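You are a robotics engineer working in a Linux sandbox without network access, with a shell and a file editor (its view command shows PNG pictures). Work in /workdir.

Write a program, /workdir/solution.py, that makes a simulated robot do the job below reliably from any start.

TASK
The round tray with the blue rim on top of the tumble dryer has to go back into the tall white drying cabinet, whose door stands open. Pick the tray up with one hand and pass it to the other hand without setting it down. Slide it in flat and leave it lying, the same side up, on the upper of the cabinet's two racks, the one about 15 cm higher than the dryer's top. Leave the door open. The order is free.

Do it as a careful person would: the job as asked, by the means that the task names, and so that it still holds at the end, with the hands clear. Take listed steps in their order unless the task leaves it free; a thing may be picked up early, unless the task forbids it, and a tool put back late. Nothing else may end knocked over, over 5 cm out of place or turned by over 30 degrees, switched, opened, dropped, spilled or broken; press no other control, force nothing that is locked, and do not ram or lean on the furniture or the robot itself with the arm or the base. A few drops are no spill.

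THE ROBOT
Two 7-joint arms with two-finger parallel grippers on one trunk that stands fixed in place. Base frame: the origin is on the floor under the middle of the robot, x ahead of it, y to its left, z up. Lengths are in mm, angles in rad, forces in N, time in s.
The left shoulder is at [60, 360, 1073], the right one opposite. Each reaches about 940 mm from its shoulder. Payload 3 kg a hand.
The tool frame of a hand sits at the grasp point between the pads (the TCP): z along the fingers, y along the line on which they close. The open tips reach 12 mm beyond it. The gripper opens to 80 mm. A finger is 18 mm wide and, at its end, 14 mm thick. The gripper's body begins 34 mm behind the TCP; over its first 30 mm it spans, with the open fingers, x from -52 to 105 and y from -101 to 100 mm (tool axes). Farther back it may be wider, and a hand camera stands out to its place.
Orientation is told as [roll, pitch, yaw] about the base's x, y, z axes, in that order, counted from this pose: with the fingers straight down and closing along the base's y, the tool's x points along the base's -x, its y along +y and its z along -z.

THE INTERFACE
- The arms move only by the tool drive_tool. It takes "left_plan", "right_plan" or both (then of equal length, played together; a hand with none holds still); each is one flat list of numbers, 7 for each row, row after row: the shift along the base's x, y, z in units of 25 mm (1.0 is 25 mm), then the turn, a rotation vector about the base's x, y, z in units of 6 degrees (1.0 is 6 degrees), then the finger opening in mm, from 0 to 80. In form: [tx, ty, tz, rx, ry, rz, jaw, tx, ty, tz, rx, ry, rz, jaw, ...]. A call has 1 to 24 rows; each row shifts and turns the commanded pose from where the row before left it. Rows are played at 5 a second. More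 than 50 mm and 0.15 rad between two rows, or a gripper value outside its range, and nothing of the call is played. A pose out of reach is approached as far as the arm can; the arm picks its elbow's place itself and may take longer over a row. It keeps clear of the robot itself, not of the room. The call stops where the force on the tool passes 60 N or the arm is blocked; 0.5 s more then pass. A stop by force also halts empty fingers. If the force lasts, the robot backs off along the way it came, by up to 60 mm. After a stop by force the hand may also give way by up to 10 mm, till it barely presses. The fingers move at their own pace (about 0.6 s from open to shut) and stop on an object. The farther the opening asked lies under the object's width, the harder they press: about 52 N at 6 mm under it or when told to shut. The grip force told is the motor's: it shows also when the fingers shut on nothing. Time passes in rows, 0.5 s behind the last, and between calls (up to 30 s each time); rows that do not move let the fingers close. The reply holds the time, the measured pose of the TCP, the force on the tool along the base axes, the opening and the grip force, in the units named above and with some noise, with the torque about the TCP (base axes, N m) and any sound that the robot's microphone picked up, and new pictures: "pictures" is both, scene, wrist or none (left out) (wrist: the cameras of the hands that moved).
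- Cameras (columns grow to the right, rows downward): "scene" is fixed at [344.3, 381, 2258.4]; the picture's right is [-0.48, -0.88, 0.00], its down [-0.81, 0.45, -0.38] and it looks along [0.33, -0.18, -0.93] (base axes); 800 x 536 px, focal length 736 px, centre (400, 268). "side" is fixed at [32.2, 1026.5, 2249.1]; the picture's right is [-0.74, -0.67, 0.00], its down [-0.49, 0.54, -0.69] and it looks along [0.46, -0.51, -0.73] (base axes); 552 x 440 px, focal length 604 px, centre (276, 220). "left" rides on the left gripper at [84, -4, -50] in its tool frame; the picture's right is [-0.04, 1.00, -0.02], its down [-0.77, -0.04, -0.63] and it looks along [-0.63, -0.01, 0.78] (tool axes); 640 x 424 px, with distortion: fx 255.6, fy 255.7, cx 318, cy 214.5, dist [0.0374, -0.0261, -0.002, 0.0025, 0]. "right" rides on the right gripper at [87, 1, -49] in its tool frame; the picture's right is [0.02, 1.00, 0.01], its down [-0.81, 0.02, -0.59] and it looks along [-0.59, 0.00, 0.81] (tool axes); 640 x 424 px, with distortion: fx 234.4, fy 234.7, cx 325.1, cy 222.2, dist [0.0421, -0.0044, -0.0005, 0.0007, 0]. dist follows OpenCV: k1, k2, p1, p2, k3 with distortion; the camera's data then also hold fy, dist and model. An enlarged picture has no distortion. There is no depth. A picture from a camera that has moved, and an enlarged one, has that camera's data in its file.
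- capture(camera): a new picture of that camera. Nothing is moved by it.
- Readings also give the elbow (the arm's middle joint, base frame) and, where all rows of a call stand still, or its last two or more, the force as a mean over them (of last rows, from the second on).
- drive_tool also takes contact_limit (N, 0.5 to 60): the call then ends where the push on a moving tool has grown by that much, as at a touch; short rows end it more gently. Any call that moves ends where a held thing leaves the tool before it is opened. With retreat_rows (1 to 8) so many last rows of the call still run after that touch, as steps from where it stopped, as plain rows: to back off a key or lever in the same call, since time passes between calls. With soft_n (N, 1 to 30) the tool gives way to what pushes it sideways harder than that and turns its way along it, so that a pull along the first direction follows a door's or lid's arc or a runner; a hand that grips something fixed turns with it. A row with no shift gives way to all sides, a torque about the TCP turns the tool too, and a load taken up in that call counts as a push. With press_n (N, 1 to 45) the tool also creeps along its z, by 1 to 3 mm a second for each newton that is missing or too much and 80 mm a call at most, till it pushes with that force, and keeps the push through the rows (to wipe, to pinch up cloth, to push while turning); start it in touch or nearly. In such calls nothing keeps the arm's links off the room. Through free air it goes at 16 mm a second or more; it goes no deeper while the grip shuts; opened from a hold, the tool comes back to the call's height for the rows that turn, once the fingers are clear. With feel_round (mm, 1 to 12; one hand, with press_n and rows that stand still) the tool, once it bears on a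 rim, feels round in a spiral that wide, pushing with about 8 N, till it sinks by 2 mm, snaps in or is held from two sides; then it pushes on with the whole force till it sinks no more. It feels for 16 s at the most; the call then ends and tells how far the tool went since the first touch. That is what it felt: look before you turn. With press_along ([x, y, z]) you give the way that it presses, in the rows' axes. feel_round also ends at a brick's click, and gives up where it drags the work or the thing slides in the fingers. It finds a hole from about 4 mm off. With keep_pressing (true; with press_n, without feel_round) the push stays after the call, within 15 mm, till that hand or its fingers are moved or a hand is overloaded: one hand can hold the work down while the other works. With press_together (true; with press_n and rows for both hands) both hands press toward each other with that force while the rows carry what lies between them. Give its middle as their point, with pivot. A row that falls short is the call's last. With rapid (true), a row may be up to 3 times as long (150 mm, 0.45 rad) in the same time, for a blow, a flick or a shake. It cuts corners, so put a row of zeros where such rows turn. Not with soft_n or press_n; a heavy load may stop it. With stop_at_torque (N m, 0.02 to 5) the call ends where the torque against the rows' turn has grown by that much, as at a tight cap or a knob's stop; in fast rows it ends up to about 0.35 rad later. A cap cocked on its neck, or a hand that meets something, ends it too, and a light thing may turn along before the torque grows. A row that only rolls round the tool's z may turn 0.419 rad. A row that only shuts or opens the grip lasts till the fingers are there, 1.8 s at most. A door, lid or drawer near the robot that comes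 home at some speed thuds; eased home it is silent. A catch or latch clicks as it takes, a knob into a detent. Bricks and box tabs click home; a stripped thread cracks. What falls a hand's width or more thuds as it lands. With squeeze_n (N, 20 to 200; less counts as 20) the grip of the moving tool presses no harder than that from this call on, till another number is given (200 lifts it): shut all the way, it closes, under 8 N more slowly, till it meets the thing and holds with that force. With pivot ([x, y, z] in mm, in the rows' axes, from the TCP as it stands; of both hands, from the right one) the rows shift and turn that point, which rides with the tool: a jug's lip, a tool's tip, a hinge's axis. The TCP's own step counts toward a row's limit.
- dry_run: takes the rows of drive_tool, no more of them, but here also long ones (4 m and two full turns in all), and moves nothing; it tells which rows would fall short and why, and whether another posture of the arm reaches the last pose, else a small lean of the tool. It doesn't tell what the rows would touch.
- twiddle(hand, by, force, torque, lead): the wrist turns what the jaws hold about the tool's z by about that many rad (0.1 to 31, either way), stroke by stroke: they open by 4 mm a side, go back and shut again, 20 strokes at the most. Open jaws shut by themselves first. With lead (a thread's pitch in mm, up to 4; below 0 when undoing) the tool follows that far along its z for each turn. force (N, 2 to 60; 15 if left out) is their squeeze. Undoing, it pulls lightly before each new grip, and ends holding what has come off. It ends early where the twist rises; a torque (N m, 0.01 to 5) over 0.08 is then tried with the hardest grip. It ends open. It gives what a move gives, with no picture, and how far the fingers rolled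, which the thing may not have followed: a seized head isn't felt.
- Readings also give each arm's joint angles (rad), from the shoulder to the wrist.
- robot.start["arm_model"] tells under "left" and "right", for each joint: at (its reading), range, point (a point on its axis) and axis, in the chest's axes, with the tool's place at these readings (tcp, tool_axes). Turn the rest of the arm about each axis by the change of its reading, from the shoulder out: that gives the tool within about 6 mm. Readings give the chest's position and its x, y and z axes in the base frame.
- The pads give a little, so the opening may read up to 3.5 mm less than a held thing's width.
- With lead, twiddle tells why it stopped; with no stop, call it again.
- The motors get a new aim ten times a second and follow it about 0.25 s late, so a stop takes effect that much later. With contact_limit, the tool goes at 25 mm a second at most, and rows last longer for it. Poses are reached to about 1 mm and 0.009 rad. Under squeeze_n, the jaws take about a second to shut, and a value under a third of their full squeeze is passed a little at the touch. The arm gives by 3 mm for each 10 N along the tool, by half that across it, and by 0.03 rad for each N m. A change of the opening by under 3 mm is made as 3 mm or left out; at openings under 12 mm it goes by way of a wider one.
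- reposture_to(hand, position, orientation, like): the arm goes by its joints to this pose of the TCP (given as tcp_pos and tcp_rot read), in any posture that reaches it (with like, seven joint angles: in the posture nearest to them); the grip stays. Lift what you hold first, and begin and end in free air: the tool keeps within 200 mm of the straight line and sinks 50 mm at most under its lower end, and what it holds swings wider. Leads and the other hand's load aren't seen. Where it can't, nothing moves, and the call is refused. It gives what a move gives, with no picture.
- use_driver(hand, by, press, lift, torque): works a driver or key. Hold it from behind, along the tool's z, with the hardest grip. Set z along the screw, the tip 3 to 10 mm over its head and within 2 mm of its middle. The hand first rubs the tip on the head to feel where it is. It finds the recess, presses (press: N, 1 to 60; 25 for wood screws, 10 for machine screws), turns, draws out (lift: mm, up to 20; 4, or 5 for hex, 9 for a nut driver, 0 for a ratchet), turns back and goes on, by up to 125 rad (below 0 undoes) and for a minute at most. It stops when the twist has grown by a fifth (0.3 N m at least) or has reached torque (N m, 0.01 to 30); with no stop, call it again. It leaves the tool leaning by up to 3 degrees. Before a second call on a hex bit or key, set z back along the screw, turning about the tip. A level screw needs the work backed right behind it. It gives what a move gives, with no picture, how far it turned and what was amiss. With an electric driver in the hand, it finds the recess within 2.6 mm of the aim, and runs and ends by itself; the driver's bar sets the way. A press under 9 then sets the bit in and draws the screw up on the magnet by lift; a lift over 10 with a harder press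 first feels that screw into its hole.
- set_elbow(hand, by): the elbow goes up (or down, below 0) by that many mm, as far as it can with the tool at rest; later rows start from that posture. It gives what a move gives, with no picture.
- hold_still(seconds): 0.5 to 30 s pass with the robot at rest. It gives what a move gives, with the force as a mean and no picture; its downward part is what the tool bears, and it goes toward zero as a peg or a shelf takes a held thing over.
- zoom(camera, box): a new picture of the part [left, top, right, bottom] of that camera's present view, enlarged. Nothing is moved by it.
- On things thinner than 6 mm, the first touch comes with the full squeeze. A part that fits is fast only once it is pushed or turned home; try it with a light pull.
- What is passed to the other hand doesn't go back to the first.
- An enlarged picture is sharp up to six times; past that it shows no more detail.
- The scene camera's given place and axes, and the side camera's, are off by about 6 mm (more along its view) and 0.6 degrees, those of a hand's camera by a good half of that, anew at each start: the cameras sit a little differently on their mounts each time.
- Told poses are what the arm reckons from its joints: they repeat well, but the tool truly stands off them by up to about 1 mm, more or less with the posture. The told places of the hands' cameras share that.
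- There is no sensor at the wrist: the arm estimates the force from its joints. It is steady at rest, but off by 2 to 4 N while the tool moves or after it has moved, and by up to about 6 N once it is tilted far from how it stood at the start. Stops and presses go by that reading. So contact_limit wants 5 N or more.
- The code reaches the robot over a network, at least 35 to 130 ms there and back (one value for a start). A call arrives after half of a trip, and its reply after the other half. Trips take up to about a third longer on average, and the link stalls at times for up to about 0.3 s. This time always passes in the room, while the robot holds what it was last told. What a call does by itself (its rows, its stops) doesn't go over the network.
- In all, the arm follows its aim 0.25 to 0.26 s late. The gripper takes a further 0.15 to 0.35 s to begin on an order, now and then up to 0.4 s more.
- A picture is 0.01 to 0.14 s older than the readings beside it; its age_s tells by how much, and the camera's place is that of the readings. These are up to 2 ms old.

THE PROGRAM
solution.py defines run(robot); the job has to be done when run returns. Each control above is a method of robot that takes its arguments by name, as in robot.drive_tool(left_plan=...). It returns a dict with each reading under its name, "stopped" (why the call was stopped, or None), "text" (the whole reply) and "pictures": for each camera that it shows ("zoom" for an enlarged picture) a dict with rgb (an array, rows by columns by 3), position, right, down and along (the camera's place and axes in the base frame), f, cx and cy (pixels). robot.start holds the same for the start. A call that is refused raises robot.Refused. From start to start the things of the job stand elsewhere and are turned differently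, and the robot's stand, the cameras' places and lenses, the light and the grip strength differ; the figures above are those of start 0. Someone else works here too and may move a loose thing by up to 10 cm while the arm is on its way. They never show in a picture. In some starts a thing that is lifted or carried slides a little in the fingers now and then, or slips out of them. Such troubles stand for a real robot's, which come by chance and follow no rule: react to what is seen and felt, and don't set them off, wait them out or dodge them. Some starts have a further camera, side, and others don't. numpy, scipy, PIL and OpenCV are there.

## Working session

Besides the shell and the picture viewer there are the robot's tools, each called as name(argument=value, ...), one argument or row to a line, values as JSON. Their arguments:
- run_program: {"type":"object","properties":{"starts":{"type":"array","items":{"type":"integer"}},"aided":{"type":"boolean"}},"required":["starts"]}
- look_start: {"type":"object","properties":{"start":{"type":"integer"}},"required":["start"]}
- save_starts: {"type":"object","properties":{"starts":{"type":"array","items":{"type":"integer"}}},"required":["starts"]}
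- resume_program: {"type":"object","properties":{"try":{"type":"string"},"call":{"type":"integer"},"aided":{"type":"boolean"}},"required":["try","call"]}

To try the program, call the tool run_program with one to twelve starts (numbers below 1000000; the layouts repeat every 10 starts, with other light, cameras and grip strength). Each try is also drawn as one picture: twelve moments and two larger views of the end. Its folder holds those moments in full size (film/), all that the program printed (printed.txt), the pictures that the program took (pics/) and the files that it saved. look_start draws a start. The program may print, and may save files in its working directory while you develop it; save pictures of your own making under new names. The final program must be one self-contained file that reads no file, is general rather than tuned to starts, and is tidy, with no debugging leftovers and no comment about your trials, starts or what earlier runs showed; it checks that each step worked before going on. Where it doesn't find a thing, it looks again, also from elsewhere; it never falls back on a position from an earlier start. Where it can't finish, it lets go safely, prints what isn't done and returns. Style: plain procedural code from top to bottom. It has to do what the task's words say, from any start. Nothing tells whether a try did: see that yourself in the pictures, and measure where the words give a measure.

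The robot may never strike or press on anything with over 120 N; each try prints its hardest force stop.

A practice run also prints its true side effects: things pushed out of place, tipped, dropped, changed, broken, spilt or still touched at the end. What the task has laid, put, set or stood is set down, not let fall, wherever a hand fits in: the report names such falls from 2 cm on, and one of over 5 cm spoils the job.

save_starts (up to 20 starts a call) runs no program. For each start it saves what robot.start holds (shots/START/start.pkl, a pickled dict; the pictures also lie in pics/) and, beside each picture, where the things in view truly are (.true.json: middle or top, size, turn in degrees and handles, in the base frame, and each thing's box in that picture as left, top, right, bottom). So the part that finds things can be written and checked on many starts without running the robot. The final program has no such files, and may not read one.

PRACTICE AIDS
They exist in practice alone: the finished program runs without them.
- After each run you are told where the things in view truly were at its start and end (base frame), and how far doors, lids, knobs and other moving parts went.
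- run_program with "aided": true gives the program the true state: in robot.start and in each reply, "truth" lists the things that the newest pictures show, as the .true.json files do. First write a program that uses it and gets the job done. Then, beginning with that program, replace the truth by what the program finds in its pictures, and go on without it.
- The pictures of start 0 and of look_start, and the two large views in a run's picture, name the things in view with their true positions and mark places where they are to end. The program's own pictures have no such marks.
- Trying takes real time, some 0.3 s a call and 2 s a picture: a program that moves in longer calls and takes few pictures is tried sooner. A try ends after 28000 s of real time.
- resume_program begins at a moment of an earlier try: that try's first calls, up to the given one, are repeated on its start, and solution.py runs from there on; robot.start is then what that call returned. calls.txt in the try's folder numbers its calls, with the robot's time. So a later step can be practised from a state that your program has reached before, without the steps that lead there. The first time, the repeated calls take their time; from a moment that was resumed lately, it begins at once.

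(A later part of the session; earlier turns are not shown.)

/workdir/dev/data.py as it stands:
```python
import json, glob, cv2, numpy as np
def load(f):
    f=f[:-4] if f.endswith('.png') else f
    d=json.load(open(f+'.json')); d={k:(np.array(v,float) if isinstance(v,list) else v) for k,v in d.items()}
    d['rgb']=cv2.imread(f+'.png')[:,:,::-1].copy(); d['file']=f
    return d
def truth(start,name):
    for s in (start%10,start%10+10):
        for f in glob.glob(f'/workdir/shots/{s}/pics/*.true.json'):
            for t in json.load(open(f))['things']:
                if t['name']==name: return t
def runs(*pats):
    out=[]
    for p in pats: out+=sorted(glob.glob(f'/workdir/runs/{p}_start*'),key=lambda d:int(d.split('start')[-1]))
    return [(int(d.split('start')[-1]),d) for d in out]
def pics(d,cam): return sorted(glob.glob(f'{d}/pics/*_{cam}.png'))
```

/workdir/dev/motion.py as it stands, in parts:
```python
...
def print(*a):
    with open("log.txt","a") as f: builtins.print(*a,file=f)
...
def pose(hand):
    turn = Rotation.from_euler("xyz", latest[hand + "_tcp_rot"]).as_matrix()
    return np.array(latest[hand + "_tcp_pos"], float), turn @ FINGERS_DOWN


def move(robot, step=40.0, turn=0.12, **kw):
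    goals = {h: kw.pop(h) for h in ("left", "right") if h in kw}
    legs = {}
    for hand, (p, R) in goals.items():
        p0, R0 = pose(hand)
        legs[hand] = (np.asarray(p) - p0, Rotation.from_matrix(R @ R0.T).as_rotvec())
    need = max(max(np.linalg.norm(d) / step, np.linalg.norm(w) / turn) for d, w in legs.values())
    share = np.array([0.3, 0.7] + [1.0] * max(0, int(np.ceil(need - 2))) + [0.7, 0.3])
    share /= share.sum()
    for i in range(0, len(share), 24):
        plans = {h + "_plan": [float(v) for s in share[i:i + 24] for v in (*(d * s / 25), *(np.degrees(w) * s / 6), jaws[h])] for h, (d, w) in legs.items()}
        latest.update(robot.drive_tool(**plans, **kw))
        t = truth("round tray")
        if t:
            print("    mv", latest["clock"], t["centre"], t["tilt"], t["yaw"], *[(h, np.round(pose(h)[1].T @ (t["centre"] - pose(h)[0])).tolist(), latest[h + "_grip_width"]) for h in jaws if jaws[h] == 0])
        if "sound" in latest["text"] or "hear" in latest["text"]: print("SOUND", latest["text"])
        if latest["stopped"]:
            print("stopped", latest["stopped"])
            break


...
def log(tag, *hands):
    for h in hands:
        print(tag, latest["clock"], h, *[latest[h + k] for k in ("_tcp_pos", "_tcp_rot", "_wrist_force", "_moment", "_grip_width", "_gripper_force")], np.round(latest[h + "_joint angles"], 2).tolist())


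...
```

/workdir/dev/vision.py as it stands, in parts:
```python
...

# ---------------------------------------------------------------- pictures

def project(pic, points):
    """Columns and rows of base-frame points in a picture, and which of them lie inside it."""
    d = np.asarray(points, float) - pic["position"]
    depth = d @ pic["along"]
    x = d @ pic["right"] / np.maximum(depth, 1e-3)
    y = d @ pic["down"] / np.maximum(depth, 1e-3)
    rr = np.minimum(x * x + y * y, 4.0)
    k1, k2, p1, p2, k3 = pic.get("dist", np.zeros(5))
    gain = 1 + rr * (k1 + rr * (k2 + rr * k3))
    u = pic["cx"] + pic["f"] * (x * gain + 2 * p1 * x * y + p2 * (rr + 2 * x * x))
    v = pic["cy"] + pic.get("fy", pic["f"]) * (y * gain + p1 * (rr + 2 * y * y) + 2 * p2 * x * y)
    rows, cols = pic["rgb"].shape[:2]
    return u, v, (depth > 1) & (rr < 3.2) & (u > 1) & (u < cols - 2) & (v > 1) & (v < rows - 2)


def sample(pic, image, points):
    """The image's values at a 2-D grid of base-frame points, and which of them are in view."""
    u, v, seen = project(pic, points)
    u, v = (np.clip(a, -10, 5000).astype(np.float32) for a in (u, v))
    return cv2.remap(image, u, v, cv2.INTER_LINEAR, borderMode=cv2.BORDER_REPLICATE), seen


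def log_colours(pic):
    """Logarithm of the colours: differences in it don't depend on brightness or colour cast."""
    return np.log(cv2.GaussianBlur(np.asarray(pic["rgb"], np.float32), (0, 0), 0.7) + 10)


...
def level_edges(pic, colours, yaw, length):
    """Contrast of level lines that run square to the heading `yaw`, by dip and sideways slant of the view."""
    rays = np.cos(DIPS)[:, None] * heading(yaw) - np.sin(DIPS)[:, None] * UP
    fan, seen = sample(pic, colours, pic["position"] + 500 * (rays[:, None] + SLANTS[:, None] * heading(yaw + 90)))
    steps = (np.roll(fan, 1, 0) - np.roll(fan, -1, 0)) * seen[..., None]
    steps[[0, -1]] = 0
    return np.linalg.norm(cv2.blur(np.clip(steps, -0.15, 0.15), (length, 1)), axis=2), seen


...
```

```bash
cd /workdir && cat > solution.py <<'E'
"""Takes the round tray off the dryer with the right hand, passes it to the left, and slides it onto the upper rack.

Lengths are in mm and headings in degrees about the vertical, all in the base frame.
A tray is five numbers: x, y, z of the middle of its top, and the inner and outer radius of its blue rim.
A rack is a dict: the middle of its front edge, the heading into the cabinet and the edge's length.
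"""
import cv2
import numpy as np
from scipy.optimize import least_squares
from scipy.spatial.transform import Rotation

UP = np.array([0.0, 0.0, 1.0])
FINGERS_DOWN = np.diag([-1.0, 1.0, -1.0])
SHOULDER = {"left": np.array([60.0, 360.0, 1073.0]), "right": np.array([60.0, -360.0, 1073.0])}
INWARD = {"left": -1, "right": 1}
TOOL_LENGTH = 207.0     # from the TCP back to the wrist
WRIST_OFFSET = 88.0     # of the wrist's joint from the tool's axis
WRIST_REACH = 690.0     # from the shoulder, with some bend left in the elbow

TRAY_RADIUS = 155.0     # first guesses only; both radii are measured
INLAY_RADIUS = 114.0
ENOUGH_MARKS = 70       # border marks that have to agree with a fitted rim
GRIP_DEPTH = 23.0       # of the TCP inside the rim
STAND_OFF = 45.0        # of the TCP outside the rim, before and after a grip
HOVER = 110.0           # height over the tray from which a level hand sees its top
FRAME_DEPTH = 55.0      # how far the cabinet's walls stand out in front of the rack

readings = {}
jaws = {"left": 80.0, "right": 80.0}


# ---------------------------------------------------------------- poses and moves

def heading(degrees):
    return np.array([np.cos(np.radians(degrees)), np.sin(np.radians(degrees)), 0.0])


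def bearing(vector):
    return np.degrees(np.arctan2(vector[1], vector[0]))


def upright(yaw, lean):
    """Tool axes with the fingers down, their tips leaning toward the heading `yaw`."""
    return Rotation.from_euler("yz", [-lean, yaw], degrees=True).as_matrix() @ FINGERS_DOWN


def level(hand, yaw):
    """Tool axes with the fingers level along `yaw`, one over the other, the camera on the robot's side."""
    z, x = heading(yaw), heading(yaw + 90 * INWARD[hand])
    return np.column_stack([x, np.cross(z, x), z])


def pose(hand):
    turn = Rotation.from_euler("xyz", readings[hand + "_tcp_rot"]).as_matrix()
    return np.array(readings[hand + "_tcp_pos"], float), turn @ FINGERS_DOWN


def way_to(hand, position, axes):
    """The shift and the rotation vector from the hand's present pose to this one."""
    here, turned = pose(hand)
    return np.asarray(position, float) - here, Rotation.from_matrix(axes @ turned.T).as_rotvec()


def try_move(robot, goals, step=40.0, **options):
    """Moves the hands straight to their (position, axes), easing in and out. Tells whether they got there."""
    for _ in range(6):
        ways = {hand: way_to(hand, *goal) for hand, goal in goals.items()}
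        steps = max(max(np.linalg.norm(shift), 320 * np.linalg.norm(turn)) / step for shift, turn in ways.values())
        shares = np.array([0.3, 0.7] + [1.0] * int(np.clip(np.ceil(steps - 2), 0, 20)) + [0.7, 0.3])
        shares /= max(shares.sum(), steps)
        plans = {hand + "_plan": [float(number) for share in shares
                                  for number in (*(share * shift / 25), *(share * np.degrees(turn) / 6), jaws[hand])]
                 for hand, (shift, turn) in ways.items()}
        readings.update(robot.drive_tool(**plans, **options))
        if readings["stopped"]:
            return False
        ways = [way_to(hand, *goal) for hand, goal in goals.items()]
        if all(np.linalg.norm(shift) < 4 and np.linalg.norm(turn) < 0.03 for shift, turn in ways):
            return True
    return False


def move(robot, goals, step=40.0, **options):
    if not try_move(robot, goals, step, **options):
        raise RuntimeError(f"a move of the {' and '.join(goals)} hand failed ({readings['stopped'] or 'out of reach'})")


def set_jaws(robot, hand, opening):
    """Opens or shuts the fingers and waits till they stand still."""
    jaws[hand] = float(opening)
    for rows in (6, 2, 2, 2):
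        before = readings[hand + "_grip_width"]
        readings.update(robot.drive_tool(**{hand + "_plan": [0, 0, 0, 0, 0, 0, jaws[hand]] * rows}))
        if abs(readings[hand + "_grip_width"] - before) < 0.5:
            return


def holds(hand):
    """Whether the shut fingers have something as thick as a tray between them."""
    return jaws[hand] == 0 and 5 < readings[hand + "_grip_width"] < 20


def back_away(robot, hand):
    """Opens a level hand and draws it off the rim."""
    set_jaws(robot, hand, 80)
    if readings[hand + "_grip_width"] < 50:
        raise RuntimeError(f"the {hand} hand does not open")
    position, axes = pose(hand)
    move(robot, {hand: (position - (GRIP_DEPTH + STAND_OFF) * axes[:, 2], axes)}, step=20)


# ---------------------------------------------------------------- pictures

def photo(robot, camera):
    readings.update(robot.capture(camera=camera))
    return readings["pictures"][camera]


def project(pic, points):
    """Columns and rows of base-frame points in a picture, and which of them lie inside it."""
    d = np.asarray(points, float) - pic["position"]
    depth = d @ pic["along"]
    x = d @ pic["right"] / np.maximum(depth, 1e-3)
    y = d @ pic["down"] / np.maximum(depth, 1e-3)
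    rr = np.minimum(x * x + y * y, 4.0)
    k1, k2, p1, p2, k3 = pic.get("dist", np.zeros(5))
    gain = 1 + rr * (k1 + rr * (k2 + rr * k3))
    u = pic["cx"] + pic["f"] * (x * gain + 2 * p1 * x * y + p2 * (rr + 2 * x * x))
    v = pic["cy"] + pic.get("fy", pic["f"]) * (y * gain + p1 * (rr + 2 * y * y) + 2 * p2 * x * y)
    rows, cols = pic["rgb"].shape[:2]
    return u, v, (depth > 1) & (rr < 3.2) & (u > 1) & (u < cols - 2) & (v > 1) & (v < rows - 2)


def sample(pic, image, points):
    """The image's values at a 2-D grid of base-frame points, and which of them are in view."""
    u, v, seen = project(pic, points)
    u, v = (np.clip(a, -10, 5000).astype(np.float32) for a in (u, v))
    return cv2.remap(image, u, v, cv2.INTER_LINEAR, borderMode=cv2.BORDER_REPLICATE), seen


def log_colours(pic):
    """Logarithm of the colours: differences in it don't depend on brightness or colour cast."""
    return np.log(cv2.GaussianBlur(np.asarray(pic["rgb"], np.float32), (0, 0), 0.7) + 10)


def blueness(pic):
    colours = log_colours(pic)
    return colours[..., 2] - colours[..., 0]


# ---------------------------------------------------------------- finding the tray

def guess_tray(pic, low, high):
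    """Rough middle of the tray's top between these corners: the best match of a level blue ring, or None."""
    cell, pad = 6.0, 34
    xs, ys = (np.arange(low[k] - pad * cell, high[k] + pad * cell, cell) for k in (0, 1))
    blue, best, middle = blueness(pic), 0.35, None
    for z in np.arange(low[2], high[2], 8.0):
        plan, seen = sample(pic, blue, np.stack(np.meshgrid(xs, ys, [z], indexing="ij"), -1)[:, :, 0])
        plan = np.where(seen, plan, np.nan)
        score = 0.0
        for angle in range(0, 360, 10):
            cuts = []
            for share in (0.3, 0.62, 0.87, 1.25):
                i, j = pad + np.round(heading(angle)[:2] * share * TRAY_RADIUS / cell).astype(int)
                cuts.append(plan[i:i + len(xs) - 2 * pad, j:j + len(ys) - 2 * pad])
            inward = np.nan_to_num(cuts[2] - np.fmax(cuts[0], cuts[1]))
            outward = np.nan_to_num(cuts[2] - cuts[3], nan=0.1)
            score = score + np.clip(inward / 0.4, 0, 1) * np.clip(0.4 + outward / 0.3, 0, 1) / 36
        score = cv2.GaussianBlur(score, (0, 0), 1.5)
        i, j = np.unravel_index(score.argmax(), score.shape)
        if score[i, j] > best:
            best, middle = score[i, j], np.array([xs[i + pad], ys[j + pad], z])
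    return middle


def rim_marks(pic, top, radius, outer, span):
    """Points on the blue rim's inner or outer border, with the pixels that one mm makes across each."""
    spokes = np.array([heading(angle) for angle in range(0, 360, 4)])
    radii = radius + np.arange(-span, span + 0.1, 0.5)
    cuts, seen = sample(pic, blueness(pic), top + spokes[:, None] * radii[:, None])
    steps = (cuts[:, 8:] - cuts[:, :-8]) * (seen[:, 8:] & seen[:, :-8]) * (-1 if outer else 1)
    marks = top + spokes * radii[4:-4][steps.argmax(1)][:, None]
    scale = np.hypot(*np.subtract(project(pic, marks + spokes)[:2], project(pic, marks)[:2]))
    keep = steps.max(1) > 0.2 * np.minimum(scale, 1.0)
    if outer:
        # On the near side the tray's blue wall hides where its top ends.
        keep &= ((marks - pic["position"]) * spokes).sum(1) > 0
    return marks[keep], scale[keep]


def rim_misses(tray, borders):
    """By how many pixels the marks miss this tray's rim."""
    misses = []
    for eye, marks, scale, outer in borders:
        on_plane = eye + (marks - eye) * ((tray[2] - eye[2]) / (marks[:, 2:] - eye[2]))
        misses.append((np.linalg.norm(on_plane[:, :2] - tray[:2], axis=1) - tray[3 + outer]) * scale)
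    return np.concatenate(misses)


def fit_tray(pics, tray, free):
    """Fits the first `free` numbers of a level tray to the pictures; None where they don't show it."""
    tray = np.array(tray, float)
    for span in (34, 26, 18, 12):
        borders = [(pic["position"], *rim_marks(pic, tray[:3], tray[3 + outer], outer, span), outer)
                   for pic in pics for outer in (0, 1)]
        if sum(len(border[1]) for border in borders) < 15:
            return None
        tray[:free] = least_squares(lambda numbers: rim_misses(np.r_[numbers, tray[free:]], borders), tray[:free],
                                    loss="cauchy", f_scale=span / 12).x
    agreeing = [(np.abs(rim_misses(tray, borders[k:k + 2])) < 2.5).sum() for k in range(0, len(borders), 2)]
    return tray if min(agreeing) >= ENOUGH_MARKS else None


def find_tray(pic, middle, spread, radii=(INLAY_RADIUS, TRAY_RADIUS)):
    """The tray within `spread` of `middle` in one picture, its distance taken from its size; or None."""
    guess = guess_tray(pic, np.subtract(middle, spread), np.add(middle, spread))
    return None if guess is None else fit_tray([pic], [*guess, *radii], 3)


def look_for_tray(robot, hand, middle, spread, radii):
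    """The tray as this hand's camera sees it; if need be, from higher up."""
    position, axes = pose(hand)
    for rise in (0, 40, 80):
        if rise:
            move(robot, {hand: (position + rise * UP, axes)})
        tray = find_tray(photo(robot, hand), middle, spread, radii)
        if tray is not None:
            return tray
    return None


# ---------------------------------------------------------------- finding the carton under the tray

def fit_carton(pics, tray):
    """The carton's near right corner and its heading, from the foot lines of its two dark faces; or None."""
    cell, run_length = 3.0, 44
    offsets = np.arange(-210.0, 120.0, cell)
    shades = [log_colours(pic).min(axis=2) for pic in pics]
    best, carton = 0.5, None
    for yaw in range(-30, 31, 3):
        flat = offsets[:, None, None] * heading(yaw) + offsets[:, None] * heading(yaw + 90)
        for drop in range(112, 156, 4):
            points = tray[:3] + flat - drop * UP
            faces = np.zeros((2, len(offsets), len(offsets)))
            for pic, shade in zip(pics, shades):
                plan, seen = sample(pic, shade, points)
                sight = points - pic["position"]
                seen &= np.linalg.norm((flat + sight * drop / sight[..., 2:])[..., :2], axis=2) > tray[4] + 20
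                for axis in (0, 1):
                    steps = np.clip((np.roll(plan, 1, axis) - np.roll(plan, -1, axis)) / 0.4, -0.3, 1.0)
                    steps *= seen & (sight @ heading(yaw + 90 * axis) > 0)
                    faces[axis] += cv2.blur(steps, (1, run_length) if axis else (run_length, 1), anchor=(0, 0))
            score = np.sqrt(faces.clip(0).prod(axis=0))[:-run_length, :-run_length]
            if score.max() > best:
                best, carton = score.max(), (points[np.unravel_index(score.argmax(), score.shape)], yaw)
    return carton


# ---------------------------------------------------------------- finding the rack

DIPS = np.radians(np.arange(2.0, 80.0, 0.15))
SLANTS = np.arange(-2.0, 2.0, 0.01)


def level_edges(pic, colours, yaw, length):
    """Contrast of level lines that run square to the heading `yaw`, by dip and sideways slant of the view."""
    rays = np.cos(DIPS)[:, None] * heading(yaw) - np.sin(DIPS)[:, None] * UP
    fan, seen = sample(pic, colours, pic["position"] + 500 * (rays[:, None] + SLANTS[:, None] * heading(yaw + 90)))
    steps = (np.roll(fan, 1, 0) - np.roll(fan, -1, 0)) * seen[..., None]
    steps[[0, -1]] = 0
    return np.linalg.norm(cv2.blur(np.clip(steps, -0.15, 0.15), (length, 1)), axis=2), seen


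def fit_rack(pics, height):
    """The rack near this height, by its front edge: the long level line that all the pictures show; or None."""
    views = [(pic, log_colours(pic)) for pic in pics]
    yaw = max(np.arange(-18, 18.1, 0.5), key=lambda y: sum((level_edges(*view, y, 81)[0] ** 3).sum() for view in views))
    ahead, across = heading(yaw), heading(yaw + 90)
    depths, sides = np.arange(520.0, 900.0, 2.0), np.arange(-150.0, 1200.0, 10.0)
    heights = np.arange(height - 90, height + 90, 2.0)
    d, z, s = np.meshgrid(depths, heights, sides, indexing="ij", sparse=True)
    weakest, witnesses = 1.0, 0
    for pic, colours in views:
        edges, seen = level_edges(pic, colours, yaw, 7)
        edges = cv2.GaussianBlur(cv2.dilate(edges / (edges + 0.08), np.ones((5, 1))), (1, 0), 0, sigmaY=2.0)
        out, drop = d - pic["position"] @ ahead, pic["position"][2] - z
        row = np.searchsorted(DIPS, np.arctan2(drop, out)).clip(0, len(DIPS) - 1)
        col = np.searchsorted(SLANTS, (s - pic["position"] @ across) / np.hypot(out, drop)).clip(0, len(SLANTS) - 1)
        weakest = np.minimum(weakest, np.where(seen[row, col], edges[row, col], 1.0))
        witnesses = witnesses + seen[row, col]
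    total = np.cumsum(np.where(witnesses >= 2, weakest, 0.0) - 0.5, axis=2)
    stretch = total - np.minimum.accumulate(total, axis=2)
    i, j, end = np.unravel_index(stretch.argmax(), stretch.shape)
    begin = total[i, j, :end + 1].argmin()
    width = sides[end] - sides[begin]
    if stretch.max() < 5 or not 500 < width < 760:
        return None
    return {"edge": depths[i] * ahead + (sides[begin + 1] + sides[end]) / 2 * across + heights[j] * UP,
            "yaw": yaw, "width": width}


def at_rack(rack, depth, side, z):
    """The point at height z, so far behind the middle of the rack's front edge and so far to its left."""
    point = rack["edge"] + depth * heading(rack["yaw"]) + side * heading(rack["yaw"] + 90)
    return np.array([point[0], point[1], z])


def on_rack(rack, point):
    """Depth and side of a point, as at_rack takes them."""
    offset = point[:3] - rack["edge"]
    return offset @ heading(rack["yaw"]), offset @ heading(rack["yaw"] + 90)


# ---------------------------------------------------------------- looking round

def survey_tray(robot):
    """The tray and the carton under it, from an overview and a second look from the right."""
    for position, yaw in (([450, -260, 1300], -5), ([420, -420, 1350], 15), ([400, -200, 1200], -15)) * 2:
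        move(robot, {"right": (position, upright(yaw, 10))})
        overview = photo(robot, "right")
        rough = find_tray(overview, [780, -320, 960], [330, 380, 130])
        if rough is None:
            continue
        move(robot, {"right": (rough[:3] - 300 * heading(45) + 140 * UP, upright(45, 12))})
        pics = [overview, photo(robot, "right")]
        tray = fit_tray(pics, rough, 5)
        carton = None if tray is None else fit_carton(pics, tray)
        if carton is not None:
            return tray, carton
    raise RuntimeError("no tray was seen lying on its carton on the dryer")


def survey_rack(robot, height):
    """The upper rack, from sets of looks at different heights in front of the cabinet."""
    for x, y in ((400, 420), (360, 340), (420, 460)):
        pics = []
        for aside, rise, yaw, lean in ((0, 340, 12, 8), (-120, 260, 22, 14), (30, 180, 8, 20), (0, 110, 12, 26)):
            move(robot, {"left": ([x, y + aside, height + rise], upright(yaw, lean))})
            pics.append(photo(robot, "left"))
        rack = fit_rack(pics, height)
        if rack is not None:
            return rack
    raise RuntimeError("the cabinet's upper rack was not seen")


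# ---------------------------------------------------------------- picking up

def lane(rack, tray, side):
    """A place for the tray's middle in the free lane before the cabinet, a little higher than the rack."""
    point = at_rack(rack, -FRAME_DEPTH - tray[4] - 40, side, rack["edge"][2] + 48)
    return point - max(0.0, point[0] - 440) * heading(rack["yaw"])


def carry_heading(hand, middle):
    """The heading of a hand that holds the tray there with its wrist well off the shoulder and bent inward."""
    offset = (middle - SHOULDER[hand])[:2]
    distance, lever = np.linalg.norm(offset), TOOL_LENGTH + TRAY_RADIUS - GRIP_DEPTH
    bend = np.degrees(np.arccos(np.clip((distance ** 2 + lever ** 2 - 310 ** 2) / (2 * distance * lever), -1, 1)))
    return bearing(offset) + INWARD[hand] * max(bend, 22.0)


def grip_heading(tray, carton):
    """The heading for the right hand that is within easy reach and leaves the lower finger clear of the carton."""
    corner, carton_yaw = carton
    choices = []
    for yaw in range(-10, 106, 2):
        along = heading(yaw)
        wrist = tray[:3] - (tray[4] + STAND_OFF + TOOL_LENGTH) * along - SHOULDER["right"]
        reach = np.hypot(wrist @ along, np.linalg.norm(np.cross(wrist, along)) - WRIST_OFFSET)
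        gripping = wrist + (STAND_OFF + GRIP_DEPTH) * along
        tip = tray[:3] - (tray[4] - GRIP_DEPTH - 12) * along
        clearance = min(max((corner - tip - edge * heading(yaw + 90)) @ heading(carton_yaw + face) for face in (0, 90))
                        for edge in (-9, 0, 9))
        if reach < WRIST_REACH and np.linalg.norm(gripping[:2]) > 280 and yaw - bearing(gripping) > 22:
            choices.append((min(clearance, 25) - abs(yaw - 70) / 20, yaw))
    if not choices or max(choices)[0] < 0:
        raise RuntimeError("no free stretch of the tray's rim is within reach")
    return max(choices)[1]


def at_rim(hand, tray, yaw, outside, z):
    """The level pose at height z that points at the tray's middle, its TCP so far outside the rim."""
    return np.r_[tray[:2], z] - (tray[4] + outside) * heading(yaw), level(hand, yaw)


def watch(robot, tray):
    """The tray as the resting left hand sees it, near where it was."""
    return find_tray(photo(robot, "left"), tray[:3], [130, 130, 60], tray[3:])


def stayed(before, now):
    return before is not None and now is not None and np.linalg.norm(now[:3] - before[:3]) < 8


def pick_up(robot, rack, tray, carton):
    """Pinches the rim with the right hand and lifts, while the left one watches. Tells whether the tray is held."""
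    post = np.array([min(lane(rack, tray, -450)[0], 420), max(tray[1] + 230, -110), tray[2] + 280])
    yaw = grip_heading(tray, carton)
    move(robot, {"right": at_rim("right", tray, yaw, STAND_OFF, tray[2] + HOVER)})
    move(robot, {"left": (post, upright(bearing(tray[:3] - post), 12))})
    watched = watch(robot, tray)
    near = look_for_tray(robot, "right", tray[:3], [130, 130, 30], tray[3:])
    if near is None or np.linalg.norm(near[:3] - tray[:3]) > 22:
        return False

    # A grip that is a little too high only lifts the rim; one that is too low presses on the carton.
    z = (tray[2] + near[2]) / 2 - 4
    outside = at_rim("right", near, yaw, STAND_OFF, z)
    if try_move(robot, {"right": outside}, step=25) and stayed(watched, watch(robot, tray)):
        inside = at_rim("right", near, yaw, -GRIP_DEPTH, z)
        if try_move(robot, {"right": inside}, step=5, contact_limit=10) and stayed(watched, watch(robot, tray)):
            set_jaws(robot, "right", 0)
            if holds("right") and carry(robot, "right", [(inside[0] + 40 * UP, inside[1])], step=10):
                return True
            set_jaws(robot, "right", 80)
        move(robot, {"right": outside}, step=20)
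    move(robot, {"right": (outside[0] + HOVER * UP, outside[1])})
    return False


def carry(robot, hand, poses, step=25.0):
    """Takes the held tray through these poses. Tells whether it is still in the hand."""
    for goal in poses:
        arrived = try_move(robot, {hand: goal}, step)
        if not arrived:
            readings.update(robot.hold_still(seconds=1.0))
        if not holds(hand):
            return False
        if not arrived:
            raise RuntimeError(f"the {hand} hand was stopped while it carried the tray")
    return True


def holding(hand, tray, middle, yaw):
    """The pose of a hand that holds the tray with its middle there."""
    return middle - (tray[4] - GRIP_DEPTH) * heading(yaw), level(hand, yaw)


# ---------------------------------------------------------------- passing

def pass_over(robot, rack, tray):
    """Brings the tray before the chest and takes its far side with the left hand. Tells whether that holds it."""
    meeting = lane(rack, tray, on_rack(rack, np.array([400.0, -30.0, 0.0]))[1])
    expected = np.r_[meeting + 6 * UP, tray[3:]]
    move(robot, {"left": at_rim("left", expected, -90, STAND_OFF + 25, expected[2] + HOVER)})
    gripped = bearing(pose("right")[1][:, 2])
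    drawn_out = lane(rack, tray, on_rack(rack, tray)[1])
    if not carry(robot, "right", [holding("right", tray, drawn_out, max(gripped, carry_heading("right", drawn_out))),
                                  holding("right", tray, meeting, 90)]):
        return False

    for _ in range(3):
        seen = look_for_tray(robot, "left", expected[:3], [90, 90, 30], tray[3:])
        if not holds("right"):
            return False
        if seen is None:
            raise RuntimeError("the left hand does not see the tray in the right one")
        # The right hand's pads tell the tray's height better than the picture does.
        z = pose("right")[0][2]
        outside = at_rim("left", seen, -90, STAND_OFF, z)
        move(robot, {"left": outside}, step=25)
        if try_move(robot, {"left": at_rim("left", seen, -90, -GRIP_DEPTH, z)}, step=5, contact_limit=10):
            set_jaws(robot, "left", 0)
            if holds("left"):
                return True
            set_jaws(robot, "left", 80)
        move(robot, {"left": outside}, step=20)
        move(robot, {"left": (outside[0] + HOVER * UP, outside[1])})
    raise RuntimeError("the left hand got no hold of the tray")


# ---------------------------------------------------------------- laying it on the rack

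def way_in(rack, tray):
    """Poses of the left hand that take the tray round the cabinet's right wall and in over the rack."""
    wall, z = -rack["width"] / 2, lane(rack, tray, 0)[2]
    swing = tray[4] + 65
    middles = [lane(rack, tray, wall + 60),
               at_rack(rack, -FRAME_DEPTH - 0.6 * swing, wall + 0.85 * swing, z),
               at_rack(rack, -FRAME_DEPTH, wall + 1.15 * swing, z)]
    poses = [holding("left", tray, middle, min(carry_heading("left", middle), rack["yaw"] - 20)) for middle in middles]
    # The lower finger and the gripper's body have to stay in front of the rack.
    yaw = min(carry_heading("left", at_rack(rack, 80, 0, z)), rack["yaw"] - 20)
    side = (tray[4] - GRIP_DEPTH) * np.sin(np.radians(rack["yaw"] - yaw))
    return poses + [(at_rack(rack, -34, side, z), level("left", yaw))]


def lower_to_rest(robot, hand, lowest):
    """Lowers the held tray till two touches in a row stop it at one height. Tells whether it rests."""
    position, axes = pose(hand)
    touched = np.inf
    for _ in range(6):
        if try_move(robot, {hand: (np.r_[position[:2], lowest], axes)}, step=2.5, contact_limit=6):
            return False
        if touched - pose(hand)[0][2] < 2 or not holds(hand):
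            return True
        touched = pose(hand)[0][2]
        try_move(robot, {hand: (np.r_[position[:2], touched + 4], axes)}, step=2.5)
    return False


def lay_down(robot, rack, tray):
    """Sets the tray on the rack with its gripped side still over the edge. Gives the height of the rack's top."""
    poses = way_in(rack, tray)
    top = rack["edge"][2] + 10
    if carry(robot, "left", poses):
        if not lower_to_rest(robot, "left", rack["edge"][2] - 12):
            raise RuntimeError("no rack was felt under the tray")
        if holds("left"):
            top = pose("left")[0][2] - readings["left_grip_width"] / 2
    back_away(robot, "left")
    return top


def slide_in(robot, rack, tray, top):
    """Pushes the tray to the rack's middle with two fingertips, and looks whether it lies there."""
    goal = at_rack(rack, 1.44 * tray[4], 0, top)
    lookout = (at_rack(rack, -150, 0, top + 200), upright(rack["yaw"], 15))
    position, axes = pose("left")
    move(robot, {"left": (position + 90 * UP, axes)})
    set_jaws(robot, "left", 60)
    for tip_height in (17, 19, 15, None):
        move(robot, {"left": lookout})
        seen = look_for_tray(robot, "left", at_rack(rack, 150, 0, top + 12), [180, 180, 30], tray[3:])
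        if seen is None or abs(seen[2] - top - 12) > 25:
            raise RuntimeError("the tray is not seen lying on the upper rack")
        way = (goal - seen[:3]) * [1, 1, 0]
        if np.linalg.norm(way) < 30:
            return
        if tip_height is None:
            raise RuntimeError("the tray lies on the upper rack, but not all the way in")
        yaw = rack["yaw"] + np.clip(bearing(way) - rack["yaw"], -25, 25)
        axes = upright(yaw, 10)
        touch = np.r_[seen[:2], top + tip_height] - (tray[4] + 8) * heading(yaw)
        move(robot, {"left": (touch - 35 * heading(yaw) + 40 * UP, axes)})
        move(robot, {"left": (touch - 35 * heading(yaw), axes)}, step=10)
        try_move(robot, {"left": (touch + (way @ heading(yaw)) * heading(yaw), axes)}, step=10, contact_limit=15)
        move(robot, {"left": (pose("left")[0] - 30 * heading(yaw) + 30 * UP, axes)}, step=15)


# ---------------------------------------------------------------- the job

def do_job(robot):
    move(robot, {hand: ([400, pose(hand)[0][1], 1290], upright(0, 0)) for hand in jaws})
    tray, carton = survey_tray(robot)
    rack = survey_rack(robot, carton[0][2] + 150)
    for _ in range(5):
        if pick_up(robot, rack, tray, carton) and pass_over(robot, rack, tray):
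            break
        set_jaws(robot, "right", 80)
        move(robot, {"left": ([400, 300, 1290], upright(0, 0))})
        tray, carton = survey_tray(robot)
    else:
        raise RuntimeError("the right hand got no lasting hold of the tray")
    back_away(robot, "right")
    top = lay_down(robot, rack, tray)
    slide_in(robot, rack, tray, top)


def run(robot):
    readings.update(robot.start)
    try:
        do_job(robot)
        print("Done: the tray lies flat on the upper rack.")
    except (RuntimeError, robot.Refused) as trouble:
        print(f"Not done: the tray is not in its place, because {trouble}.")
E
cp solution.py dev/main.py
cat > dev/logwrap.py <<'E'


# ---- development logging
def _log(*a):
    with open("log.txt", "a") as f:
        print(readings.get("clock"), *a, file=f)

def _fmt(v):
    if isinstance(v, dict): return {k: _fmt(x) for k, x in v.items()}
    if isinstance(v, (tuple, list)): return [_fmt(x) for x in v]
    if isinstance(v, (np.ndarray, np.floating, float)): return np.round(v, 1).tolist()
    return v

def _wrap(name):
    f = globals()[name]
    def g(*a, **k):
        r = f(*a, **k)
        if name == "try_move":
            for h in a[1]:
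                _log("move", r, h, *[readings[h + n] for n in ("_tcp_pos", "_wrist_force", "_grip_width")], np.round(readings[h + "_joint angles"], 2).tolist(), readings["stopped"] or "")
        else:
            _log(name, _fmt(r))
        return r
    globals()[name] = g

for _n in "try_move fit_tray fit_carton fit_rack grip_heading stayed pick_up pass_over lay_down slide_in lower_to_rest survey_tray look_for_tray".split():
    _wrap(_n)
_run = run

def run(robot):
    drive = robot.drive_tool
    known = set(l.split(":")[0] for l in robot.start["text"].splitlines())
    def logged(**k):
        r = drive(**k)
        extra = [l for l in r["text"].splitlines() if l.split(":")[0] not in known and "mean" not in l and "truth" not in l]
        if extra: _log("TEXT", extra)
        with open("joints.txt", "a") as f:
            print(r["clock"], *r["left_joint angles"], *r["right_joint angles"], file=f)
        for t in (r.get("truth") or []):
            if t["name"] == "round tray": _log("TRUE", t["centre"], t["tilt"])
        return r
    robot.drive_tool = logged
    _run(robot)
E
cat dev/main.py dev/logwrap.py > solution.py
cat > dev/t3.py <<'E'
import sys,time; sys.path.insert(0,'/workdir/dev')
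from data import *; from main import *
np.set_printoptions(suppress=True,linewidth=200,precision=1)
for s,d in runs('002','003'):
    t=np.array(truth(s,'round tray')['centre'])+[0,0,6]
    R=pics(d,'right'); L=pics(d,'left')
    if len(R)<3: continue
    P=[load(f) for f in R[1:4]]
    sh=fit_tray(P[:2],[*t,115,155],5); c=fit_carton(P,sh)
    r=truth(s,'drying cabinet upper rack'); yaw=r['yaw']+90; e=np.array(r['top'])-220*heading(yaw)
    rk=fit_rack([load(f) for f in L[1:4]],1000)
    print(s,c and (c[0]-t,c[1],grip_heading(sh,c)),rk['edge']-e,rk['width'],[(np.round(p[:2]).tolist(),round(bearing(a[:,2]))) for p,a in way_in(rk,sh)])
E
python3 dev/t3.py
```

```text
0 (array([ -75.9,  -66.2, -138.7]), 3, 70) [-5.2  0.4 -8. ] 660.0 [([358.0, 421.0], -60), ([370.0, 514.0], -36), ([477.0, 549.0], -16), ([617.0, 635.0], -16)]
1 (array([-103.6,  -79.4, -126.8]), 0, 70) [ -7. -15. -11.] 640.0 [([353.0, 397.0], -67), ([367.0, 492.0], -42), ([470.0, 516.0], -19), ([613.0, 586.0], -18)]
2 (array([ -86.2, -101.2, -122.6]), 0, 20) [-1.4  0.5 -7. ] 640.0 [([377.0, 308.0], -77), ([390.0, 416.0], -55), ([481.0, 446.0], -31), ([611.0, 492.0], -18)]
3 (array([-102.5,  -73.3, -129.8]), -3, 70) [  1.8 -15.8  -7. ] 670.0 [([395.0, 330.0], -70), ([436.0, 425.0], -45), ([536.0, 444.0], -20), ([677.0, 530.0], -20)]
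4 (array([-101.1,  -75.6, -121.9]), -3, 68) [ -4.5 -13.2  -6. ] 660.0 [([401.0, 293.0], -73), ([444.0, 391.0], -49), ([542.0, 406.0], -22), ([686.0, 478.0], -21)]
5 (array([ -87.6,  -94.3, -132.2]), 3, 88) [ -3.6 -13.3 -10. ] 640.0 [([354.0, 419.0], -62), ([368.0, 511.0], -37), ([477.0, 543.0], -18), ([618.0, 617.0], -18)]
6 (array([ -99.1,  -84.7, -120. ]), -3, 72) [ -7.4 -10.7 -11. ] 630.0 [([367.0, 411.0], -61), ([390.0, 500.0], -36), ([506.0, 532.0], -21), ([650.0, 593.0], -21)]
8 (array([ -96.5, -106.1, -111.5]), 3, 80) [ -5.8 -13.9 -13. ] 640.0 [([326.0, 436.0], -63), ([329.0, 531.0], -36), ([433.0, 565.0], -14), ([572.0, 644.0], -14)]
9 (array([-207.6,  -34.8, -136.2]), 6, 70) [ -4.2 -10.9 -11. ] 650.0 [([396.0, 325.0], -70), ([427.0, 424.0], -46), ([524.0, 443.0], -20), ([665.0, 516.0], -19)]
10 (array([ -89.1,  -76. , -126.3]), 0, 70) [-4.9 -4.6 -8. ] 630.0 [([351.0, 431.0], -59), ([363.0, 525.0], -34), ([474.0, 562.0], -16), ([618.0, 631.0], -16)]
11 (array([ -99. ,  -72.4, -134.7]), -3, 70) [-10.5 -10.8  -9. ] 640.0 [([348.0, 402.0], -66), ([363.0, 495.0], -41), ([467.0, 519.0], -19), ([610.0, 590.0], -19)]
12 (array([ -84.2, -107.2, -119.1]), 0, 24) [ 2.5 -5.1 -9. ] 660.0 [([377.0, 299.0], -79), ([390.0, 411.0], -57), ([482.0, 439.0], -31), ([615.0, 488.0], -18)]
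```

```bash
cd /workdir && python3 - <<'E'
s=open('dev/main.py').read()
s=s.replace("    width = sides[end] - sides[begin]\n","    width = sides[end] - sides[begin] - 35     # smoothing along the line draws its ends out\n").replace("not 500 < width < 760","not 480 < width < 720")
open('dev/main.py','w').write(s)
E
cat dev/main.py dev/logwrap.py > solution.py
```

```text
(no output)
```

run_program(
  starts=[27,22,29,28],
)

```text
start 27: the program ran to its end; ended at 111 s after 56 calls; force stops 0; side effects: none; picture: runs/004_start27/film.png
truly, at the start (base frame, mm): round tray middle [745.0, -296.0, 970.0], turned 45.0 degrees; drying cabinet upper rack top [849.0, 399.0, 994.0], turned -86.0 degrees; cabinet timer middle [596.0, -10.0, 1224.0], turned to 0.0 degrees (shut 0.0, open 270.0); fusing tape box middle [761.0, -308.0, 904.0], turned -176.0 degrees
truly, at the end (base frame, mm): round tray middle [847.0, 388.0, 1000.0], turned 116.0 degrees; drying cabinet upper rack top [849.0, 399.0, 994.0], turned -86.0 degrees; cabinet timer middle [596.0, -10.0, 1224.0], turned to 0.0 degrees (shut 0.0, open 270.0); tumble dryer water tank middle [633.0, -229.0, 762.0], slid to 0.0 (shut 0.0, open 200.0); tumble dryer program dial middle [564.0, -418.0, 770.0], turned to -0.0 degrees (shut 0.0, open 315.0); fusing tape box middle [761.0, -308.0, 904.0], turned -176.0 degrees
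truly, parts that move: cabinet timer turns from 0 (shut) to 270 (open) degrees: 0 at the start, 0 to 0 on the way, 0 at the end; tumble dryer program dial turns from 0 (shut) to 315 (open) degrees: -0 at the start, -0 to -0 on the way, -0 at the end; tumble dryer power button slides from 0 (shut) to 2 (open) mm: -0 at the start, -0 to -0 on the way, -0 at the end; tumble dryer start button slides from 0 (shut) to 2 (open) mm: -0 at the start, -0 to -0 on the way, -0 at the end; drying cabinet door turns from 0 (shut) to 100 (open) degrees: 100 at the start, 100 to 100 on the way, 100 at the end; tumble dryer water tank slides from 0 (shut) to 200 (open) mm: 0 at the start, 0 to 0 on the way, 0 at the end
Done: the tray lies flat on the upper rack.

start 22: the program ran to its end; ended at 112 s after 56 calls; force stops 0; side effects: none; picture: runs/004_start22/film.png
truly, at the start (base frame, mm): round tray middle [905.0, -363.0, 977.0], turned -4.0 degrees; drying cabinet upper rack top [868.0, 454.0, 1001.0], turned -88.0 degrees; cabinet timer middle [597.0, 57.0, 1231.0], turned to 0.0 degrees (shut 0.0, open 270.0)
truly, at the end (base frame, mm): round tray middle [859.0, 444.0, 1007.0], turned 130.0 degrees; drying cabinet upper rack top [868.0, 454.0, 1001.0], turned -88.0 degrees; tumble dryer program dial middle [547.0, -349.0, 778.0], turned to -0.0 degrees (shut 0.0, open 315.0); tumble dryer water tank middle [624.0, -164.0, 770.0], slid to 0.0 (shut 0.0, open 200.0); cabinet timer middle [597.0, 57.0, 1231.0], turned to 0.0 degrees (shut 0.0, open 270.0)
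truly, parts that move: cabinet timer turns from 0 (shut) to 270 (open) degrees: 0 at the start, 0 to 0 on the way, 0 at the end; tumble dryer start button slides from 0 (shut) to 2 (open) mm: -0 at the start, -0 to -0 on the way, -0 at the end; tumble dryer power button slides from 0 (shut) to 2 (open) mm: -0 at the start, -0 to -0 on the way, -0 at the end; tumble dryer program dial turns from 0 (shut) to 315 (open) degrees: -0 at the start, -0 to -0 on the way, -0 at the end; drying cabinet door turns from 0 (shut) to 100 (open) degrees: 100 at the start, 100 to 100 on the way, 100 at the end; tumble dryer water tank slides from 0 (shut) to 200 (open) mm: 0 at the start, 0 to 0 on the way, 0 at the end
Done: the tray lies flat on the upper rack.

start 29: the program ran to its end; ended at 109 s after 56 calls; force stops 0; side effects: none; picture: runs/004_start29/film.png
truly, at the start (base frame, mm): round tray middle [683.0, -340.0, 973.0], turned 66.0 degrees; drying cabinet upper rack top [924.0, 488.0, 997.0], turned -89.0 degrees; cabinet timer middle [651.0, 92.0, 1227.0], turned to 0.0 degrees (shut 0.0, open 270.0); fusing tape box middle [698.0, -347.0, 907.0], turned -179.0 degrees; tumble dryer water tank middle [677.0, -129.0, 765.0], slid to 0.0 (shut 0.0, open 200.0)
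truly, at the end (base frame, mm): round tray middle [925.0, 483.0, 1003.0], turned 155.0 degrees; drying cabinet upper rack top [924.0, 488.0, 997.0], turned -89.0 degrees; fusing tape box middle [698.0, -347.0, 907.0], turned -179.0 degrees; tumble dryer program dial middle [599.0, -314.0, 773.0], turned to -0.0 degrees (shut 0.0, open 315.0); tumble dryer water tank middle [677.0, -129.0, 765.0], slid to 0.0 (shut 0.0, open 200.0); cabinet timer middle [651.0, 92.0, 1227.0], turned to 0.0 degrees (shut 0.0, open 270.0)
truly, parts that move: cabinet timer turns from 0 (shut) to 270 (open) degrees: 0 at the start, 0 to 0 on the way, 0 at the end; tumble dryer water tank slides from 0 (shut) to 200 (open) mm: 0 at the start, 0 to 0 on the way, 0 at the end; tumble dryer start button slides from 0 (shut) to 2 (open) mm: -0 at the start, -0 to -0 on the way, -0 at the end; tumble dryer power button slides from 0 (shut) to 2 (open) mm: -0 at the start, -0 to -0 on the way, -0 at the end; tumble dryer program dial turns from 0 (shut) to 315 (open) degrees: -0 at the start, -0 to -0 on the way, -0 at the end; drying cabinet door turns from 0 (shut) to 100 (open) degrees: 100 at the start, 100 to 100 on the way, 100 at the end
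Done: the tray lies flat on the upper rack.

start 28: the program ran to its end; ended at 115 s after 56 calls; force stops 0; side effects: none; picture: runs/004_start28/film.png
truly, at the start (base frame, mm): round tray middle [858.0, -185.0, 985.0], turned -44.0 degrees; drying cabinet upper rack top [835.0, 639.0, 1009.0], turned -84.0 degrees; cabinet timer middle [597.0, 221.0, 1239.0], turned to 0.0 degrees (shut 0.0, open 270.0); fusing tape box middle [877.0, -191.0, 919.0], turned -174.0 degrees
truly, at the end (base frame, mm): round tray middle [828.0, 635.0, 1015.0], turned 42.0 degrees; drying cabinet upper rack top [835.0, 639.0, 1009.0], turned -84.0 degrees; tumble dryer program dial middle [581.0, -188.0, 786.0], turned to -0.0 degrees (shut 0.0, open 315.0); cabinet timer middle [597.0, 221.0, 1239.0], turned to 0.0 degrees (shut 0.0, open 270.0); tumble dryer water tank middle [643.0, 3.0, 778.0], slid to 0.0 (shut 0.0, open 200.0)
truly, parts that move: cabinet timer turns from 0 (shut) to 270 (open) degrees: 0 at the start, 0 to 0 on the way, 0 at the end; tumble dryer start button slides from 0 (shut) to 2 (open) mm: -0 at the start, -0 to -0 on the way, -0 at the end; tumble dryer power button slides from 0 (shut) to 2 (open) mm: -0 at the start, -0 to -0 on the way, -0 at the end; tumble dryer program dial turns from 0 (shut) to 315 (open) degrees: -0 at the start, -0 to -0 on the way, -0 at the end; tumble dryer water tank slides from 0 (shut) to 200 (open) mm: 0 at the start, 0 to 0 on the way, 0 at the end
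Done: the tray lies flat on the upper rack.
```

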